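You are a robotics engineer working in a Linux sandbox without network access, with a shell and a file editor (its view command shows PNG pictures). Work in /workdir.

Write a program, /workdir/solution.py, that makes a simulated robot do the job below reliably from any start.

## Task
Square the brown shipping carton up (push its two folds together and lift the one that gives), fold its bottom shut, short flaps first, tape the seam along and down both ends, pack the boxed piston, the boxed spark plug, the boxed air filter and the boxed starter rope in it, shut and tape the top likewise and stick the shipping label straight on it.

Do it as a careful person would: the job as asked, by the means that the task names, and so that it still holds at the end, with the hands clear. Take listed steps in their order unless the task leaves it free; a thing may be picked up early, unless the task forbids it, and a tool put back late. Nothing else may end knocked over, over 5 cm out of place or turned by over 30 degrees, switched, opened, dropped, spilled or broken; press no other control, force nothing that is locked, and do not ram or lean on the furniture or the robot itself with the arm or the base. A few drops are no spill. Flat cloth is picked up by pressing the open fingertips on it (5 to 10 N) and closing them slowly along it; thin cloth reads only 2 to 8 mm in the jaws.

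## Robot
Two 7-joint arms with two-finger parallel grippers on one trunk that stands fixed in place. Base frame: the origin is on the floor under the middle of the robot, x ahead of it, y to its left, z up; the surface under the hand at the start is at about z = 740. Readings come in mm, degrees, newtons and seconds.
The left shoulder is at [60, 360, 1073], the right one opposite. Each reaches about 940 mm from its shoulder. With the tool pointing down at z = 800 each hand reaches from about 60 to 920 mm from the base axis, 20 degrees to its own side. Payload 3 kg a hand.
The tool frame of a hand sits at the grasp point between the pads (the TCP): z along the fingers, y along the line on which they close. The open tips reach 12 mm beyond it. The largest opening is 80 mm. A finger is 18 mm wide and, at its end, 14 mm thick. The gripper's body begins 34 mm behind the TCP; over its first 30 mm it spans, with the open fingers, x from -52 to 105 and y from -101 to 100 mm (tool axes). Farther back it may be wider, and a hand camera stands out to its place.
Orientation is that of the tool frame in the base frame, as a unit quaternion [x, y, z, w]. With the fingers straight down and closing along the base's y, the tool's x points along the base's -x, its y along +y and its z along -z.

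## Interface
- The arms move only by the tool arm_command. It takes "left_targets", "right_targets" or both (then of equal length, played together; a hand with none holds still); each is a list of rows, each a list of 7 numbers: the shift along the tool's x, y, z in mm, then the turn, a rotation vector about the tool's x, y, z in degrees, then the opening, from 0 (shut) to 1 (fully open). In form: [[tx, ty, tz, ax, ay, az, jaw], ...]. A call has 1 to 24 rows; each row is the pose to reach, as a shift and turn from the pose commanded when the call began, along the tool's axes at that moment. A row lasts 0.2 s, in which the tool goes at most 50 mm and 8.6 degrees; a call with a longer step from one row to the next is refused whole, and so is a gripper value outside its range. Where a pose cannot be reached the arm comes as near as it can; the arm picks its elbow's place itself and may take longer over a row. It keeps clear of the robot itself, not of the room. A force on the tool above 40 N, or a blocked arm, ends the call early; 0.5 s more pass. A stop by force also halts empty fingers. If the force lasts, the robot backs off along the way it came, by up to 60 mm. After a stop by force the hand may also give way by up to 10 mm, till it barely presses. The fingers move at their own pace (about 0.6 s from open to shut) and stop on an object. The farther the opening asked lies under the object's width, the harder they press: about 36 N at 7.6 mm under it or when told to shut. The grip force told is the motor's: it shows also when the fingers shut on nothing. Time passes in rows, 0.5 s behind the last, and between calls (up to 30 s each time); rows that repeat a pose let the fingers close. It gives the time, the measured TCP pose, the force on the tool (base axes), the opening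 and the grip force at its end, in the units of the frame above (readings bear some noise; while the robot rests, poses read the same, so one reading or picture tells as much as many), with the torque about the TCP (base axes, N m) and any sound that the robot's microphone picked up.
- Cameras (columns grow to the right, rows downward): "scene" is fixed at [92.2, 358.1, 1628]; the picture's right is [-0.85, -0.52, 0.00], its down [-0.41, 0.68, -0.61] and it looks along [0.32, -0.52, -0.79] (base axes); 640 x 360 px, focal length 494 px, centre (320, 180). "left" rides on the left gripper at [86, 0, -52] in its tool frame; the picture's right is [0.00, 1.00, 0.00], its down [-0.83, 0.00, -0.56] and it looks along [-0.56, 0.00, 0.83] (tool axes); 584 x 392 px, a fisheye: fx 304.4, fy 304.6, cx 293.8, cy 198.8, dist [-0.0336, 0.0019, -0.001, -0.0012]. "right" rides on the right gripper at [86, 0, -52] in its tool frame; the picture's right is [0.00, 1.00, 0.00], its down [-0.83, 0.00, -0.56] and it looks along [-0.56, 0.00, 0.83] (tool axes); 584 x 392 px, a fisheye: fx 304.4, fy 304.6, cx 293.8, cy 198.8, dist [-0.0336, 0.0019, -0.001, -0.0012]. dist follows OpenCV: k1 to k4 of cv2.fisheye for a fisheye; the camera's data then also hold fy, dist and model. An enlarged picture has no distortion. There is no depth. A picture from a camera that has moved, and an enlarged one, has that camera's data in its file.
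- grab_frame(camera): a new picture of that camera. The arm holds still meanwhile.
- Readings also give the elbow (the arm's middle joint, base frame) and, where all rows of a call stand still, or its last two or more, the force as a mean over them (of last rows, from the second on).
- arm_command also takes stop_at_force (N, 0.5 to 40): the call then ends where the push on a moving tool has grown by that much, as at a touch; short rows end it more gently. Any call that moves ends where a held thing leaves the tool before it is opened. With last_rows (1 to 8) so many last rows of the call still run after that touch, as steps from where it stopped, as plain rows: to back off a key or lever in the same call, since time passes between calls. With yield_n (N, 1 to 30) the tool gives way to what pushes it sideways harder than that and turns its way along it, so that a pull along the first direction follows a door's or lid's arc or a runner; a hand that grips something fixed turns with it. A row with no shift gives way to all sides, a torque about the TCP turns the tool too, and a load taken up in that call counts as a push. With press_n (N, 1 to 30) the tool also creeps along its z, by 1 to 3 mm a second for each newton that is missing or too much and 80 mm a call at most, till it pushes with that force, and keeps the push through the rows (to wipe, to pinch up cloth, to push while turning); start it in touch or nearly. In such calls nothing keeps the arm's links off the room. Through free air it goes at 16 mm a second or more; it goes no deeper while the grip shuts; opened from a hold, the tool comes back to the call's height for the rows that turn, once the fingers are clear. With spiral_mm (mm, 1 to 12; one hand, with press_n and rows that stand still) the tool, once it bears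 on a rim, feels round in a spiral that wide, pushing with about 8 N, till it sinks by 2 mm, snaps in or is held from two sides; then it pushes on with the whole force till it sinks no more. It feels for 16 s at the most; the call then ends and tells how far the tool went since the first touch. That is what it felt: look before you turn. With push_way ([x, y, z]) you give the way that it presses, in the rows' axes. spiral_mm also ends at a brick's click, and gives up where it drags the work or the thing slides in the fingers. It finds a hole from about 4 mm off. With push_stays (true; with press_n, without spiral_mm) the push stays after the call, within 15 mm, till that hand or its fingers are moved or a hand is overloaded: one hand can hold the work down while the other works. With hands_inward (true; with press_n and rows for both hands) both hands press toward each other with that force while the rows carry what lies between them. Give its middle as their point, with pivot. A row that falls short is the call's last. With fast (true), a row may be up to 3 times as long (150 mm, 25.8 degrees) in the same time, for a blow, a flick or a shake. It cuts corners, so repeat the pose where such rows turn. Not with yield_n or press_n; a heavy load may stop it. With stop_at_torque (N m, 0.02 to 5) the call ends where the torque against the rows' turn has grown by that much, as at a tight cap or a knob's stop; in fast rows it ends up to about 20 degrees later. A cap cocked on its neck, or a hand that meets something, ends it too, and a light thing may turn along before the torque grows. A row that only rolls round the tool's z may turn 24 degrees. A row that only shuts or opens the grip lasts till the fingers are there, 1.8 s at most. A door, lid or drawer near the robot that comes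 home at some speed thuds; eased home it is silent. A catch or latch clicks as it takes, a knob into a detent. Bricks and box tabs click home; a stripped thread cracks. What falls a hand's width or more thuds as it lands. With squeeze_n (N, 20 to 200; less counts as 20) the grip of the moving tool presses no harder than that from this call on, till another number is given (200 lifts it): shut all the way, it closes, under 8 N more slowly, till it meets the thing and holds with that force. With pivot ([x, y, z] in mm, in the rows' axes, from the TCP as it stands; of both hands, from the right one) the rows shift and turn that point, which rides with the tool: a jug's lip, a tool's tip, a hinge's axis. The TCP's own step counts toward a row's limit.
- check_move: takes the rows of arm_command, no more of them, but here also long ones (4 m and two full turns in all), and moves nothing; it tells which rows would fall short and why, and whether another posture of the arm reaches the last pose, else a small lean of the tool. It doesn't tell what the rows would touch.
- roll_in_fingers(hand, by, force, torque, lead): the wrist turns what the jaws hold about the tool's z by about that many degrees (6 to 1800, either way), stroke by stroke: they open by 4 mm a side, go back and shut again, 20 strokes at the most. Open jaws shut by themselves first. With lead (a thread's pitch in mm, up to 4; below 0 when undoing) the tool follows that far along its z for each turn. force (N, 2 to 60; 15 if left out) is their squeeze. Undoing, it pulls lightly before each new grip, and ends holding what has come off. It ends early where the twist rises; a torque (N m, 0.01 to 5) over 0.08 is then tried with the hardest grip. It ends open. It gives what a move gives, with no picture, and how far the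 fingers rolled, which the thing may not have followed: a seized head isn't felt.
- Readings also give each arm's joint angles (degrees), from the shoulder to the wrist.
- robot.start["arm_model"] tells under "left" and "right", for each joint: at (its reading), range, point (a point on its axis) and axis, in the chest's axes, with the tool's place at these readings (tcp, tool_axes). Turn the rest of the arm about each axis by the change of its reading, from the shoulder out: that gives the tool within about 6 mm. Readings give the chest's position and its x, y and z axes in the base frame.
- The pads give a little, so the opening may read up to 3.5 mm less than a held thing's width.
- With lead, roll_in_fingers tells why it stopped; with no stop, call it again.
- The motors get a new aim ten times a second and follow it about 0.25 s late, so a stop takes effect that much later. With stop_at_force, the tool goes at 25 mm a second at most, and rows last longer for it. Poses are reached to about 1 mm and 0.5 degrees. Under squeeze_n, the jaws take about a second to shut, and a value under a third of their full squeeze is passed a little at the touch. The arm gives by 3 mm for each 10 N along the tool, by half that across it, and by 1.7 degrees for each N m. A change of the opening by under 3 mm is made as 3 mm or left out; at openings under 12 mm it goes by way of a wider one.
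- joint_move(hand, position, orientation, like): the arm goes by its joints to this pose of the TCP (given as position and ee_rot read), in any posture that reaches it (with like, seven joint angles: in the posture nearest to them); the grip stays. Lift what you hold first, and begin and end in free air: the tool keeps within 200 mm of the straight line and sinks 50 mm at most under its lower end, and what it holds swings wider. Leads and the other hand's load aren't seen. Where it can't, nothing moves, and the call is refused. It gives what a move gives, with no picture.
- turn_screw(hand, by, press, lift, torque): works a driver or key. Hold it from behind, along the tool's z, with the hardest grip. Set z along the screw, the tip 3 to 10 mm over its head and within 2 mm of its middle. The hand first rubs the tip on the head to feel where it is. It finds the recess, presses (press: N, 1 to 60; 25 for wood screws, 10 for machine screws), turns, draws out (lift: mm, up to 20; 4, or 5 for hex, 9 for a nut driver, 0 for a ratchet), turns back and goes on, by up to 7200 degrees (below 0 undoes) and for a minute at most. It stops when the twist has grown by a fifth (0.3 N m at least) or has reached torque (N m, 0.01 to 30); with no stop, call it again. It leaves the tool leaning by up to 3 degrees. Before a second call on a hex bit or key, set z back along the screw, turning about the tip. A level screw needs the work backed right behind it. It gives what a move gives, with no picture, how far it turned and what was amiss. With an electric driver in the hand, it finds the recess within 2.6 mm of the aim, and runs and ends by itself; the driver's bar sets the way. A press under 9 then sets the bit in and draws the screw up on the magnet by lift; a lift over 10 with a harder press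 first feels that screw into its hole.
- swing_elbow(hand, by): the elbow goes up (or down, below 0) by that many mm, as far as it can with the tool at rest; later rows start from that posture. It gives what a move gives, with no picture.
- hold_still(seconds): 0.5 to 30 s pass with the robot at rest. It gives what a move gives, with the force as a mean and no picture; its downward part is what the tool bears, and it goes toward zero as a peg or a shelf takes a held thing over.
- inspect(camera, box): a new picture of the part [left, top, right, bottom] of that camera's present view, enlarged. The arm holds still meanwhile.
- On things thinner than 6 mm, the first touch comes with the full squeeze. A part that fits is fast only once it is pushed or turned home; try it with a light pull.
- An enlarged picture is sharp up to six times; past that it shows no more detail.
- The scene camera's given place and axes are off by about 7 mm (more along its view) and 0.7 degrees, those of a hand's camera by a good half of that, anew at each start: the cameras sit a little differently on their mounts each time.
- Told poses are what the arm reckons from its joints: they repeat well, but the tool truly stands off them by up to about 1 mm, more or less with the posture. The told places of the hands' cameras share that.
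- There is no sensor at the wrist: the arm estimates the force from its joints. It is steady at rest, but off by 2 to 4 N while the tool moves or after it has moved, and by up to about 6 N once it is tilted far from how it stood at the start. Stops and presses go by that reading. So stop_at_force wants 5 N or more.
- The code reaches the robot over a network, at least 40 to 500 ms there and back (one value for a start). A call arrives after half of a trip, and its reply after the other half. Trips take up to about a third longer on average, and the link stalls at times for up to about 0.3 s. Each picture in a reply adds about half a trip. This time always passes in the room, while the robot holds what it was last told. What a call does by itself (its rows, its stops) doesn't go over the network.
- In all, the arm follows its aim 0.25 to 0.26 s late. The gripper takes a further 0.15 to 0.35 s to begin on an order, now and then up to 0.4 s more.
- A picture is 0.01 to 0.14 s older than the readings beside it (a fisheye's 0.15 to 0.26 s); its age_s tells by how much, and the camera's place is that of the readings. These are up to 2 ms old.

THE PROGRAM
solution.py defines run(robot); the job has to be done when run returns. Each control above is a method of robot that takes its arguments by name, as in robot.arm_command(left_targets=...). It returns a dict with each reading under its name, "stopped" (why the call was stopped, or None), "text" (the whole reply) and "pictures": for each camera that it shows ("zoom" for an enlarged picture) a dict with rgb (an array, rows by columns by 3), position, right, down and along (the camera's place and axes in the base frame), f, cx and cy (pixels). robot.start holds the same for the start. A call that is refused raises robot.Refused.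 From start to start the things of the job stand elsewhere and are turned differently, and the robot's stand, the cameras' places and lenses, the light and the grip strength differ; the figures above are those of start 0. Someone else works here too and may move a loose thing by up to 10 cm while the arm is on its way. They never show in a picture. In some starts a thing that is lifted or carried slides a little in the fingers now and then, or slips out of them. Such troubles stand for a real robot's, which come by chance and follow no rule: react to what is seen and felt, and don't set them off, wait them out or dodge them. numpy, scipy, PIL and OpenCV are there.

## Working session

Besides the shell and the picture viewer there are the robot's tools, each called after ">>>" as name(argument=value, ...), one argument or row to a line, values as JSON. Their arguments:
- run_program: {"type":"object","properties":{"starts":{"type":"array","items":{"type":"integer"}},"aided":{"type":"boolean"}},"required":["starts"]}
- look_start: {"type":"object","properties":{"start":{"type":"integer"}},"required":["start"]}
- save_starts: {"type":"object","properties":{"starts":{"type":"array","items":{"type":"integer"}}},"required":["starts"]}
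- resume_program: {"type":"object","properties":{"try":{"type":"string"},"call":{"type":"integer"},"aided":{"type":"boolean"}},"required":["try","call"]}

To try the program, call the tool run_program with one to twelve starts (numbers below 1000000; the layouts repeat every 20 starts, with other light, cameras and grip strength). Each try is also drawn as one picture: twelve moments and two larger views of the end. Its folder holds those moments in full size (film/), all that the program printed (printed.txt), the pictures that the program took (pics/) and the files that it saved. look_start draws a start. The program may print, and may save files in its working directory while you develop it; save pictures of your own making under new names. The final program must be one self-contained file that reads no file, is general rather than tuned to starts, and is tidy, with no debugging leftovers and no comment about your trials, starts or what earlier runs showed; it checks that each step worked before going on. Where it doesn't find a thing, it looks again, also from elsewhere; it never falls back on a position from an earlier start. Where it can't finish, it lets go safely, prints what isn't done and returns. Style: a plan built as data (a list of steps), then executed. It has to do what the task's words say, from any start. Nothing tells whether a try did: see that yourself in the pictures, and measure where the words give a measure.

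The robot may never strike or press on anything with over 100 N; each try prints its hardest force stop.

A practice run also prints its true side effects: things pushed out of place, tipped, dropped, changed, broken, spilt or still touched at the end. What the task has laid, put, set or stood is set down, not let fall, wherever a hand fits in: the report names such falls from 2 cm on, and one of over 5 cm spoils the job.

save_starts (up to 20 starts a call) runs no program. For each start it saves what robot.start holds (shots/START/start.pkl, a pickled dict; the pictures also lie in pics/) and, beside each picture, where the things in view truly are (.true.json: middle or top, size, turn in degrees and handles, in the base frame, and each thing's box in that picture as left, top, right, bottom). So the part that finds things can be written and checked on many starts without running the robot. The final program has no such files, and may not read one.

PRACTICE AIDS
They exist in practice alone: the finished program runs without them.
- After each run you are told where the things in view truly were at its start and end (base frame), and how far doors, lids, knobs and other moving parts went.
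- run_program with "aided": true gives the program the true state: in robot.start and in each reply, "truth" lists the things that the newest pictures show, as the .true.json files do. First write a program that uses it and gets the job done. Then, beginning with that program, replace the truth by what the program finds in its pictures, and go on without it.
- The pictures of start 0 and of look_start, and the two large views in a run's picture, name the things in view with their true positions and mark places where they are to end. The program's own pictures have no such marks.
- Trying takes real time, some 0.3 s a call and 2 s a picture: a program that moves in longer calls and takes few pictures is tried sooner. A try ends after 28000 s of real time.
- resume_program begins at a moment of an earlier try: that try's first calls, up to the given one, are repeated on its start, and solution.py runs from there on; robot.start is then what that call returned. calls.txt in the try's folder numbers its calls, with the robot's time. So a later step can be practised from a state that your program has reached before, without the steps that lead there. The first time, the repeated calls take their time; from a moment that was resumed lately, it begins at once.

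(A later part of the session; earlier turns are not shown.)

```bash
cd /workdir && cat src/skills.py
```

```text
# ---------------------------------------------------------------- the job

LENGTH, WIDTH, WALL, FLAP, BOARD = 240.0, 170.0, 102.0, 85.0, 3.5     # between the hinges
ON_FLAPS, UPRIGHT = TABLE + FLAP + WALL / 2, TABLE + 1 + WALL / 2       # heights of the walls' middle
HIGH, CARRY = 1130.0, 1030.0                                            # clear all that is on the table
SQUARE_YAW = 266.0
SHOULDER = {'left': vec(60, 360, 1073), 'right': vec(60, -360, 1073)}
GRIP_TILT, ROLLER, LEG = 22.0, vec(177, -32, 0), 48.0
GUN_PARTS = [(vec(-52, 0, 0), vec(130, 22, 28)), (vec(103, 19, 0), vec(174, 126, 52))]
GUN_RODS = [(vec(-105, 0, 0), vec(0, 0, 0), 16, 4), (vec(40, 5, 0), vec(170, -25, 0), 26, 5), (vec(48, 48, 0), vec(95, 48, 0), 28, 2)]
PARKED = {'left': Pose(vec(430, 300, HIGH), tool_axes(-Z, -X), 80), 'right': Pose(vec(430, -520, HIGH), tool_axes(-Z, -X), 80)}


class Carton(namedtuple('Carton', 'c yaw')):
    """The erected carton: middle of its walls and the heading of its length, toward the right hand."""

    @property
    def along(self):
        return heading(self.yaw)

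    @property
    def across(self):
        return heading(self.yaw + 90)

    @property
    def top(self):
        return self.c + (WALL / 2 + BOARD) * Z

    def short_hinge(self, outward):
        return self.c + outward * LENGTH / 2 + (WALL / 2 - 4) * Z

    def long_hinge(self, outward):
        return self.c + outward * WIDTH / 2 + WALL / 2 * Z


def way_up(side, pose):
    """Out of a wall's way: up, then on up to where the arm is at ease while the hand rights itself."""
    lean = level(-pose.R[:, 2], 0)
    righted = Rotation.align_vectors([-Z], [pose.R[:, 2]])[0].as_matrix() @ pose.R
    reach = level(pose.p + 90 * lean - SHOULDER[side], 0)
    at_ease = SHOULDER[side] + unit(reach) * np.clip(np.linalg.norm(reach), 380, 570)
    return [pose.by(60 * Z + 25 * lean), Pose(level(at_ease, HIGH), righted, pose.jaw)]


class Job:
    def __init__(self, robot):
        self.hands = Hands(robot)
        self.eyes = Eyes(robot, self.hands)
        self.edge = self.things = self.berth = self.carton = self.gun_rest = None
        self.stacks = {-1: 0, 1: 0}

    # ------------------------------------------------------------ small moves

    def lift(self, *sides, speed=35):
        paths = {side: [self.hands.aim[side].at(max(HIGH, self.hands.aim[side].p[2]))] for side in sides}
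        self.hands.move(speed=speed, loose=True, **paths)

    def park(self, side):
        if max(self.hands.aim[side].gap(PARKED[side])) > 5:
            self.hands.ready(side, [PARKED[side]])

    def approach(self, pairs):
        """Brings both hands to just above the first of these pairs of poses, ready to follow them."""
        self.park('left')
        left, right = ([*way_up(side, path[0])[::-1], *path, *way_up(side, path[-1])] for side, path in zip(SIDES, zip(*pairs)))
        self.hands.ready('left', left, self.hands.ready('right', right))
        self.hands.both((left[1], right[1]), speed=35)

    def withdraw(self, *sides):
        self.hands.move(speed=30, loose=True, **{side: way_up(side, self.hands.aim[side]) for side in sides})

    def see_carton(self, z, state):
        self.park('left')
        self.carton = self.eyes.carton(Carton(level(self.carton.c, z), self.carton.yaw), state)
        return self.carton

    # ------------------------------------------------------------ erecting

    def survey(self):
        self.edge, self.things = self.eyes.survey()
        room = (self.edge - 230) / 2
        self.berth = Carton(vec(448 + room, -200, 0), 249 - .16 * room)

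    def room_for_squaring(self, flat):
        """The nearest place for the flat carton where the hands fit beside both folds."""
        gun = self.things['gun']
        points = np.vstack([thing.outline() for name, thing in self.things.items() if name != 'gun']
                           + [gun.part(*part).outline() for part in GUN_PARTS])
        hand_spaces = [(vec(-225, 0, 50), vec(40, 70, 100)), (vec(220, 0, 50), vec(30, 70, 100)), (vec(210, 0, 90), vec(20, 200, 100)),
                       (vec(-225, 0, 90), vec(40, 210, 100)), (vec(-270, 0, 90), vec(140, 40, 100))]
        farthest = max(flat.outline()[:, 0].max(), self.edge + 385)

        def between(goal, k):
            return Thing(flat.c + k * (goal.c - flat.c), flat.yaw + k * (goal.yaw - flat.yaw), flat.size)

        def merit(goal):
            room = min(goal.part(*space).clearance(points) for space in hand_spaces)
            way = [between(goal, k) for k in (.25, .5, .75, 1)]
            rubbing = max(min(8, flat.clearance(points)) - min(step.clearance(points) for step in way),
                          max(step.outline()[:, 0].max() for step in way) - farthest, self.edge + 90 - goal.c[0], 0)
            moved = np.linalg.norm(goal.c - flat.c) + 2 * abs(goal.yaw - flat.yaw)
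            cramped = max(0, abs(goal.yaw - SQUARE_YAW) - (goal.c[0] - 320) / 20) + max(0, abs(goal.c[0] - 530) - 90) / 4
            return min(room, 12) - 3 * rubbing - .04 * moved - 4 * (moved > 0) - 2 * cramped

        return max((Thing(flat.c + vec(x, y, 0), yaw, flat.size) for x in range(-90, 76, 15) for y in range(-75, 76, 15)
                    for yaw in (flat.yaw, *(SQUARE_YAW + np.arange(-12, 13, 6)))), key=merit)

    def make_room(self):
        """Slides the flat carton under the fingertips to where it can be squared."""
        hands = self.hands
        self.park('left')
        flat = self.eyes.flat_carton()
        goal = self.room_for_squaring(flat)
        log('   slide', flat.c, flat.yaw, goal.c - flat.c, goal.yaw)
        if np.allclose(goal.c, flat.c) and goal.yaw == flat.yaw:
            return

        def pair(k, height):
            c, u = flat.c + k * (goal.c - flat.c), heading(flat.yaw + k * (goal.yaw - flat.yaw))
            return [Pose(level(c + l * u, TABLE + height + TIP), tool_axes(-Z, np.sign(l) * u), 36) for l in (-95, 135)]

        self.approach([pair(k, 10) for k in (0, .5, 1)])
        hands.both(pair(0, 40), speed=20)
        hands.both(pair(0, 16), speed=8)
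        hands.both(pair(0, 5), speed=2)
        note(self, 'pressed')
        hands.both(*[pair(k, 5) for k in np.linspace(.2, 1, 5)], speed=6, spin=2)
        note(self, 'slid')
        hands.both(pair(1, 20), speed=5)
        self.withdraw(*SIDES)

    def square_up(self):
        """Squeezes the folds together, lifts the one that gives and bends the tube past square, so that it stays."""
        hands = self.hands
        self.park('left')
        flat = self.eyes.flat_carton()
        u = heading(flat.yaw)
        fold = level(flat.c - (LENGTH + WIDTH) / 2 * u, TABLE + BOARD)

        def pair(angle, slide, left_tilt, squeeze, right_tilt, press=0):
            low = fold + slide * u
            inset = squeeze / 2 - BOARD * sin(angle)
            left = on_wall(low + inset * u + (2 * TIP_X * sin(left_tilt) - .5) * Z, -u, Z, left_tilt, 36)
            edge = low + (LENGTH - inset + WIDTH * cos(angle)) * u + (WIDTH * sin(angle) + BOARD - press) * Z
            right = on_wall(edge, u, Z, -right_tilt, 36)
            return left, right.by(8.4 * right.R[:, 2])

        wide = pair(2, 0, 3, -20, 12)
        rising = [pair(*stage) for stage in [
            (2, 0, 3, 22, 12), (7, 0, 3, 22, 12), (12, 0, 3, 18, 12), (20, 8, 3, 12, 14), (30, 20, 3, 10, 18), (45, 48, 3, 8, 24),
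            (60, 85, 14, 6, 30), (75, 120, 28, 4, 38), (84, 135, 34, 2, 44, 3), (90, 135, 34, 0, 46, 6)]]
        over = [pair(angle, 135, 0, 0, 46, 6)[1] for angle in (100, 110, 120, 128, 138)]
        self.approach([wide] + rising)
        hands.both([pose.by(30 * Z) for pose in wide], speed=15)
        hands.both(wide, speed=6)
        hands.both(rising[0], speed=3)
        note(self, 'squeezed')
        hands.both(rising[1], speed=2)
        hands.both(*rising[2:], speed=5, spin=2)
        note(self, 'risen')
        hands.shift('left', -20 * u + 20 * Z, speed=5)
        hands.go('left', hands.aim['left'].by(-50 * u + 80 * Z), way_up('left', hands.aim['left'].by(-150 * u))[1], speed=30)
        hands.go('right', *over[:-1], speed=6)
        hands.go('right', over[-1], touch=10)
        note(self, 'over')
        hands.go('right', *[pair(angle, 135, 0, 0, 46)[1] for angle in (125, 112, 100)], speed=8)
        hands.shift('right', 25 * u + 35 * Z, speed=6)
        hands.shift('right', 40 * u + 30 * Z, speed=15)
        self.withdraw('right')
        self.carton = Carton(level(flat.c + 45 * u, TABLE + WIDTH / 2 + BOARD), flat.yaw)

    def transport(self, stages, spot, lead=0, jaw=14):
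        """Clasps the carton by its end walls, carries it through the stages (middle, yaw, roll, hands' tilt) and lets go.

        The fingers lie at `spot` (away from the robot, up) from the walls' middle, and the hands are rolled by `lead`.
        """
        def clasp(c, yaw, roll, tilt, squeeze=12):
            along = heading(yaw)
            middle = c + turn(along, -roll) @ (spot[0] * heading(yaw + 90) + spot[1] * Z)
            return [on_wall(middle + side * (LENGTH / 2 + BOARD - squeeze / 2) * along, side * along,
                            turn(along, -roll - lead) @ Z, tilt, jaw) for side in (-1, 1)]

        hands = self.hands
        pairs = [clasp(*stage) for stage in stages]
        wide, free = clasp(*stages[0], -36), clasp(*stages[-1], -36)
        self.approach([wide, *pairs, free])
        hands.both(wide, speed=15)
        hands.both(pairs[0], speed=4)
        note(self, 'clasped')
        hands.both(*pairs[1:-1], speed=14, spin=5)
        hands.both(pairs[-1], speed=4)
        note(self, 'set down')
        hands.both(free, speed=6)
        self.withdraw(*SIDES)

    def stand_up(self):
        """Stands the tube on its top flaps at the work place."""
        tube = self.see_carton(self.carton.c[2], 'lying')
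        goal = level(self.berth.c, ON_FLAPS)
        self.transport([(tube.c, tube.yaw, 0, 45), (tube.c + 70 * Z, tube.yaw, 0, 45), (goal + 55 * Z, self.berth.yaw, 25, 55),
                        (goal + 55 * Z, self.berth.yaw, 60, 70), (goal + 35 * Z, self.berth.yaw, 90, 82), (goal + 10 * Z, self.berth.yaw, 90, 82),
                        (goal - Z, self.berth.yaw, 90, 82)], (-28, 35), 10)
        self.carton = Carton(goal, self.berth.yaw)

    def turn_upright(self):
        """Rolls the carton over, onto its taped bottom."""
        carton, goal = self.see_carton(ON_FLAPS, 'shut'), level(self.berth.c, UPRIGHT)
        high = level(self.berth.c, ON_FLAPS + 55)
        self.transport([(carton.c, carton.yaw, 0, 47), (carton.c + 40 * Z, carton.yaw, 0, 47)]
                       + [(high, self.berth.yaw, roll, 55 + roll / 3) for roll in range(0, 181, 30)]
                       + [(goal + 10 * Z, self.berth.yaw, 180, 118), (goal - Z, self.berth.yaw, 180, 118)], (0, -22), jaw=36)
        self.carton = Carton(goal, self.berth.yaw)

    # ------------------------------------------------------------ flaps

    def tip_flap(self, hinge, inward, R, final):
        """Sets the shut fingertips on a standing flap's edge and leads it inward along its arc."""
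        def on_edge(angle, lift=0):
            edge = hinge + FLAP * (Z * cos(angle) + inward * sin(angle)) + BOARD * (Z * sin(angle) - inward * cos(angle) / 2)
            return Pose(edge - 7 * inward * sin(angle) ** 8 + (TIP + lift) * Z, R, 0)

        hands = self.hands
        hands.ready('right', [on_edge(0).at(max(HIGH, on_edge(0, 40).p[2])), on_edge(0), on_edge(final)])
        hands.go('right', on_edge(0, 25), speed=35)
        hands.trim('right')
        hands.go('right', on_edge(0, 5), speed=8)
        if not hands.go('right', on_edge(0, -7), touch=5):
            raise Trouble('the fingers missed the edge of a flap')
        felt = np.clip(hands.aim['right'].p[2] - on_edge(0).p[2], -3, 3)
        note(self, f'edge {felt:.1f}')
        hands.go('right', *[on_edge(angle, felt + lift) for angle, lift in ((0, -4), (5, -5), (10, -5), (20, -3.5), (30, -1))], speed=5)
        hands.go('right', *[on_edge(angle) for angle in np.linspace(40, final, 5)], speed=8)
        note(self, 'tipped')
        hands.go('right', *[on_edge(angle, 5) for angle in (70, 55, 40)], on_edge(40, 45), speed=18)

    def crease_flap(self, hinge, inward, R):
        """Leads a half folded short flap into the carton and pinches it against its wall, so that it springs back to level."""
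        def leading(angle, reach=48, off=0):
            face = hinge + reach * (Z * cos(angle) + inward * sin(angle)) + (BOARD + off) * (Z * sin(angle) - inward * cos(angle))
            return Pose(face - inward * (28 + TIP_Y * np.clip((95 - angle) / 10, 0, 1)) + TIP * Z, R, 56)

        def pinch(jaw):
            return Pose(hinge + inward * (jaw / 2 - BOARD) + (TIP - 41) * Z, R, jaw)

        hands = self.hands
        first = leading(35, off=8)
        hands.go('right', first.at(hands.aim['right'].p[2]), first, speed=20)
        hands.go('right', *[leading(angle) for angle in (45, 60, 75, 85, 95, 110, 125)], leading(138, 50), speed=7, loose=True)
        note(self, 'led')
        hands.go('right', pinch(40), pinch(40), pinch(30), pinch(30), pinch(23), pinch(23), pinch(23), speed=6, loose=True)
        note(self, 'pinched')
        hands.go('right', *[pinch(56).by(-4 * inward)] * 3, pinch(56).by(-4 * inward + 45 * Z), speed=12, loose=True)
        hands.shift('right', 110 * Z, speed=30)

    def fold_short_flaps(self, z):
        for end, state in ((1, 'open'), (-1, 'one short')):
            carton = self.see_carton(z, state)
            outward, R = end * carton.along, tool_axes(-Z, -carton.across)
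            hinge = carton.short_hinge(outward) + 27 * carton.across
            self.tip_flap(hinge, -outward, R, 80)
            self.crease_flap(hinge, -outward, R)
            self.lift('right')

    def fold_long_flaps(self, z):
        for side, state in ((-1, 'shorts'), (1, 'one long')):
            carton = self.see_carton(z, state)
            outward = side * carton.across
            self.tip_flap(carton.long_hinge(outward), -outward, tool_axes(-Z, -carton.across), 91)
            self.lift('right')

    # ------------------------------------------------------------ packing

    def grip_on(self, item, obstacles, final):
        """The grip across a box that best clears its neighbours, rolled if need be, and how far the box then hangs below the TCP."""
        options = []
        for quarter in range(4):
            length, width = item.size[[quarter % 2, 1 - quarter % 2]]
            toward = heading(item.yaw + 90 * quarter)
            point = item.c + np.clip(49 - length / 2, 0, length / 2 - 11) * toward
            for roll in (0, -6, 6, -12, 12, -17, 17) if width < 62 else ():
                jaw = width + 22
                height = max(item.size[2] - 6, 29, TIP + 5 + (jaw / 2 + TIP_Y) * abs(sin(roll)))
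                pose = Pose(level(point, TABLE + height), turn(toward, roll) @ tool_axes(-Z, toward), jaw)
                room = min(thing.distance(hand_points(pose)) for thing in obstacles)
                merit = min(room, 8) + min(room, 20) / 10 - abs(roll) / 4 - pose.gap(final)[1] / 200
                options.append((merit, room, pose, width, height - width / 2 * abs(sin(roll))))
        merit, room, *best = max(options, key=lambda option: option[0])
        log('   grip', round(room), best[0].R[:, 2], best[2])
        if room < 0:
            raise Trouble('there is no room for the hand')
        return best

    def pack(self, name):
        """Sets a box on the lower of two stacks in the carton's middle, where the short flaps pass them."""
        hands = self.hands
        carton = self.see_carton(UPRIGHT, 'empty')
        self.park('right')
        self.things.update(self.eyes.items())
        item = self.things.pop(name)
        side = min(self.stacks, key=self.stacks.get)
        outward = side * carton.across
        floor = Pose(level(carton.c + 28 * outward, TABLE + BOARD + self.stacks[side]), tool_axes(-Z, -outward), 0)
        grip, width, hang = self.grip_on(item, [*self.things.values(), Thing(level(carton.c, TABLE + 95), carton.yaw, vec(247, 177, 190))], floor)
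        over, place = grip._replace(R=tool_axes(-Z, grip.R[:, 0])).at(CARRY), floor.by(hang * Z)
        hands.ready('left', [over.at(HIGH), grip, over])
        hands.go('left', grip.by(70 * Z), speed=35)
        hands.trim('left')
        hands.go('left', grip.by(25 * Z), speed=15)
        hands.go('left', grip, speed=6)
        hands.set_jaw('left', 0, 6)
        note(self, 'gripped', at=item.c)
        hands.go('left', grip.opened(0).by(20 * Z), speed=6)
        hands.go('left', grip.opened(0).by(80 * Z), over.opened(0), speed=25)
        if abs(hands.pose('left').jaw - width) > 6:
            raise Trouble(f'the {name} is not in the hand')
        hands.ready('left', [place.at(CARRY), place])
        hands.go('left', place.by(175 * Z), speed=20)
        hands.trim('left')
        hands.go('left', place.by(110 * Z), speed=8)
        note(self, 'in')
        hands.go('left', place.by(14 * Z), speed=12)
        note(self, 'low')
        hands.go('left', place.at(max(place.p[2] - 3, TABLE + 35)), speed=3, touch=5)
        note(self, f'set {hands.pose("left").p[2] - place.p[2]:.1f}')
        hands.set_jaw('left', width + 18)
        hands.shift('left', 30 * Z, speed=8)
        hands.go('left', hands.aim['left'].at(CARRY), speed=20)
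        self.lift('left')
        self.stacks[side] += item.size[2]

    # ------------------------------------------------------------ taping

    @staticmethod
    def gun_grip(axes):
        """The hand's orientation on the handle; axes: toward the roller, toward the roll's side, across."""
        return axes @ tool_axes(vec(sin(GRIP_TILT), 0, -cos(GRIP_TILT)), X)

    def take_gun(self):
        hands = self.hands
        gun = self.eyes.gun()
        pose = Pose(gun.c, self.gun_grip(gun.axes), 46)
        hands.ready('right', [pose.at(HIGH), pose])
        hands.go('right', pose.by(40 * Z), speed=35)
        hands.go('right', pose, speed=8)
        hands.set_jaw('right', 0, 6)
        note(self, 'gun')
        self.gun_rest = pose.opened(0)
        hands.arms['right'].load = [(a @ self.gun_grip(np.eye(3)), b @ self.gun_grip(np.eye(3)), radius, n) for a, b, radius, n in GUN_RODS]
        hands.shift('right', 60 * Z, speed=10)
        hands.go('right', hands.aim['right'].at(HIGH + 80), speed=25)

    def put_gun_back(self):
        hands, rest = self.hands, self.gun_rest
        hands.ready('right', [rest.at(HIGH + 80), rest])
        hands.go('right', rest.by(30 * Z), speed=25)
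        hands.go('right', rest.by(-3 * Z), touch=6)
        note(self, 'gun down')
        hands.set_jaw('right', 46)
        hands.arms['right'].load = []
        hands.shift('right', 40 * Z, speed=12)
        self.lift('right')

    def roller(self, l, height, lean=0):
        """The right hand's pose for the roller's axis at l along the seam and a height over it; lean tips the handle ahead."""
        t = self.carton.along
        nose, trail = -(Z * cos(lean) + t * sin(lean)), Z * sin(lean) - t * cos(lean)
        axes = np.column_stack([nose, trail, np.cross(nose, trail)])
        return Pose(self.carton.top + l * t + height * Z - axes @ ROLLER, self.gun_grip(axes), 0)

    @staticmethod
    def pressing(point, back, jaw):
        """The edges of both fingertips on a level face, the hand leaning toward `back`."""
        R = tool_axes(-Z * cos(25) - back * sin(25), back)
        return Pose(point - R @ vec(TIP_X, 0, TIP), R, jaw)

    def straddle(self, angle, lift=0):
        """One finger of the left hand on each long flap, near its edge, where the flaps stand at this angle."""
        carton, reach = self.carton, 74
        apart = WIDTH / 2 - reach * sin(angle - 6) + BOARD * cos(angle)
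        height = reach * cos(angle) + BOARD * (sin(angle) - 1) + lift
        point = carton.top + 75 * carton.along - 3 * cos(angle) * carton.across + height * Z
        return self.pressing(point, heading(carton.yaw - 148), min(80, 2 * apart / cos(32)))

    def beside_seam(self, lift):
        carton = self.carton
        return self.pressing(carton.top + 15 * carton.along - 64 * carton.across + lift * Z, -carton.across, 30)

    def hold_shut(self):
        hands, roller, side = self.hands, self.roller, -self.carton.across
        route = [roller(-135, 135).by(160 * side), roller(-175, 50).by(110 * side), roller(-160, -60), roller(-135, 12), roller(-100, 12), roller(0, 12, 10),
                 roller(112, 12, 10), roller(112, 12, 63), roller(135, -66, 63), roller(140, -66, 34), roller(200, 60, 25)]
        postures = hands.ready('right', route)
        note(self, 'jm')
        hands.go('right', *route[1:3], speed=20)
        above = self.straddle(35, 25)
        hands.ready('left', [above.by(200 * side + 60 * Z), above, *[self.straddle(90)] * 2, *[self.beside_seam(0)] * 2], postures[[2, 2, 2, 4, 4, 5]])
        hands.go('left', above, speed=30)
        hands.trim('left')
        for angles in ((35, 42, 48, 54), (60, 66, 72), (78, 84, 90)):
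            hands.go('left', *[self.straddle(angle) for angle in angles], speed=4)
            note(self, angles)
        hands.go('left', self.straddle(90, -14), speed=2)
        note(self, 'held', 'z0')
        shot(self, 'left', 'held')
        if hands.pose('left').p[2] > self.straddle(90).p[2] + 4:
            raise Trouble('the long flaps do not lie flat')

    def bear(self, pose, normal, force, unloaded):
        """Eases the roller onto a face till it bears on it with this force; returns the shift that took."""
        hands = self.hands
        arm = pose.R @ self.gun_grip(np.eye(3)).T @ ROLLER / 1000
        compliance = .25 + 18 * np.sum(np.cross(arm, normal) ** 2)
        weights = vec(1, 18)[:, None]
        wrenches = np.array([(weights * [axis, np.cross(arm, axis)]).ravel() for axis in np.eye(3)]).T
        shift = 0
        for _ in range(12):
            hands.go('right', pose.by(-shift * normal), speed=3)
            missing = force - normal @ np.linalg.lstsq(wrenches, (weights * (hands.wrench('right') - unloaded)).ravel())[0]
            log('   bear', round(shift, 1), round(force - missing, 1), hands.wrench('right')[0] - unloaded[0])
            if abs(missing) < force / 5:
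                return -shift * normal
            shift += np.clip(missing * compliance, -3, 3)
        raise Trouble('the roller does not meet the carton')

    def tape(self):
        hands, roller, t = self.hands, self.roller, self.carton.along
        hands.go('right', roller(-150, -LEG), speed=10)
        hands.trim('right')
        unloaded = hands.wrench('right')
        off = self.bear(roller(-142, -LEG), -t, 3.5, unloaded)
        hands.go('right', *[roller(*at).by(off) for at in ((-138, -LEG), (-134, -LEG), (-134, -LEG), (-134, -4), (-132, 2), (-131, 7))], speed=4)
        hands.go('right', roller(-116, 9), speed=4)
        off = self.bear(roller(-100, 9), Z, 9, unloaded)
        note(self, 'on top')
        hands.go('left', self.straddle(90, 25), self.beside_seam(25), self.beside_seam(6), speed=15, spin=6)
        hands.go('left', self.beside_seam(-14), speed=2)
        note(self, 'aside')
        hands.go('right', roller(-40, 9, 10).by(off), roller(112, 9, 10).by(off), speed=8)
        hands.go('right', *[roller(112, 9 - lean / 40, lean).by(off) for lean in (25, 40, 52, 63)], speed=8, spin=2.5)
        hands.go('right', *[roller(l, h, 63).by(off) for l, h in ((124, 7), (134, 5), (143, -1), (147, -19), (143, -19))], speed=4)
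        hands.trim('right')
        unloaded = hands.wrench('right')
        off = self.bear(roller(139, -19, 63), t, 6, unloaded)
        off += self.bear(roller(139, -34, 63).by(off), t, 6, unloaded)
        hands.go('right', roller(139, -LEG, 63).by(off), speed=4)
        note(self, 'down')
        hands.heard = []
        for lean in (50, 44, 41, 38, 35, 32):
            hands.go('right', roller(128 + max(12, 26 * cos(lean) - 11 * sin(lean)), -LEG, lean).by(off), speed=3, spin=2)
            note(self, lean)
            if 'snap' in ''.join(hands.heard):
                break
        else:
            raise Trouble('the tape is not cut')
        hands.go('right', roller(165, -LEG, lean), speed=5)
        hands.go('right', roller(200, 60, 25), speed=15)
        note(self, 'off')
        self.withdraw('left')

    # ------------------------------------------------------------ label

    @staticmethod
    def pinching(bend, forward, tilt, jaw=0, back=0):
        """The left hand on the label's end, which rises by tilt from where it bends."""
        R = tool_axes(forward * cos(tilt) - Z * sin(tilt), np.cross(forward, Z))
        tips = bend - (22 + back) * R[:, 2]
        R = turn(Z * cos(tilt) + forward * sin(tilt), 20) @ R
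        return Pose(tips - TIP * R[:, 2], R, jaw)

    def lay_label(self):
        hands = self.hands
        carton = self.see_carton(UPRIGHT, 'shut')
        self.park('right')
        label = self.eyes.label()
        forward = heading(label.yaw + 90)
        pinch = self.pinching(label.c - 19 * forward, forward, 35, 56)
        before, off = pinch.by(-50 * forward), pinch.opened(0).by(200 * Z - 30 * forward)
        hands.ready('left', [before.by(200 * Z), before, pinch, off])
        hands.go('left', before, speed=25)
        hands.trim('left')
        hands.go('left', pinch, speed=8)
        hands.set_jaw('left', 0, 6)
        hands.go('left', pinch.opened(0).by(35 * Z - 15 * forward), speed=4, loose=True)
        hands.go('left', off, speed=20, loose=True)
        far_end = carton.top - 43 * carton.across + 57 * carton.along

        def laying(slope, tilt, lift=0, jaw=0, back=0):
            return self.pinching(far_end + 76 * (Z * sin(slope) - carton.along * cos(slope)) + lift * Z, carton.along, tilt, jaw, back)

        hands.ready('left', [laying(47, 35, 90), laying(47, 35), laying(0, 58), laying(0, 58, 120)])
        hands.go('left', laying(47, 35, 10), speed=10, loose=True)
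        hands.trim('left')
        hands.go('left', laying(47, 35, -1), laying(35, 41), laying(25, 47), laying(12, 54), laying(0, 58, 2.5), speed=4, loose=True)
        hands.set_jaw('left', 16)
        hands.go('left', laying(0, 58, 2.5, 16, 30), speed=3, loose=True)
        hands.go('left', laying(0, 58, 120, 16, 30), speed=20)
        note(self, 'laid')

    def press_label(self):
        hands = self.hands
        carton = self.see_carton(UPRIGHT, 'shut')
        spots = [Pose(carton.top - 43 * carton.across + l * carton.along + TIP * Z, tool_axes(-Z, carton.along), 24) for l in (38, 0, -38)]
        hands.ready('right', [spots[0].at(HIGH), *spots])
        for spot in spots:
            hands.go('right', spot.by(12 * Z), speed=30)
            hands.go('right', spot.by(-12 * Z), touch=10)
            note(self, 'dab')
            hands.go('right', *[hands.aim['right']] * 3, spot.by(12 * Z), speed=8)
        self.lift('right')
```

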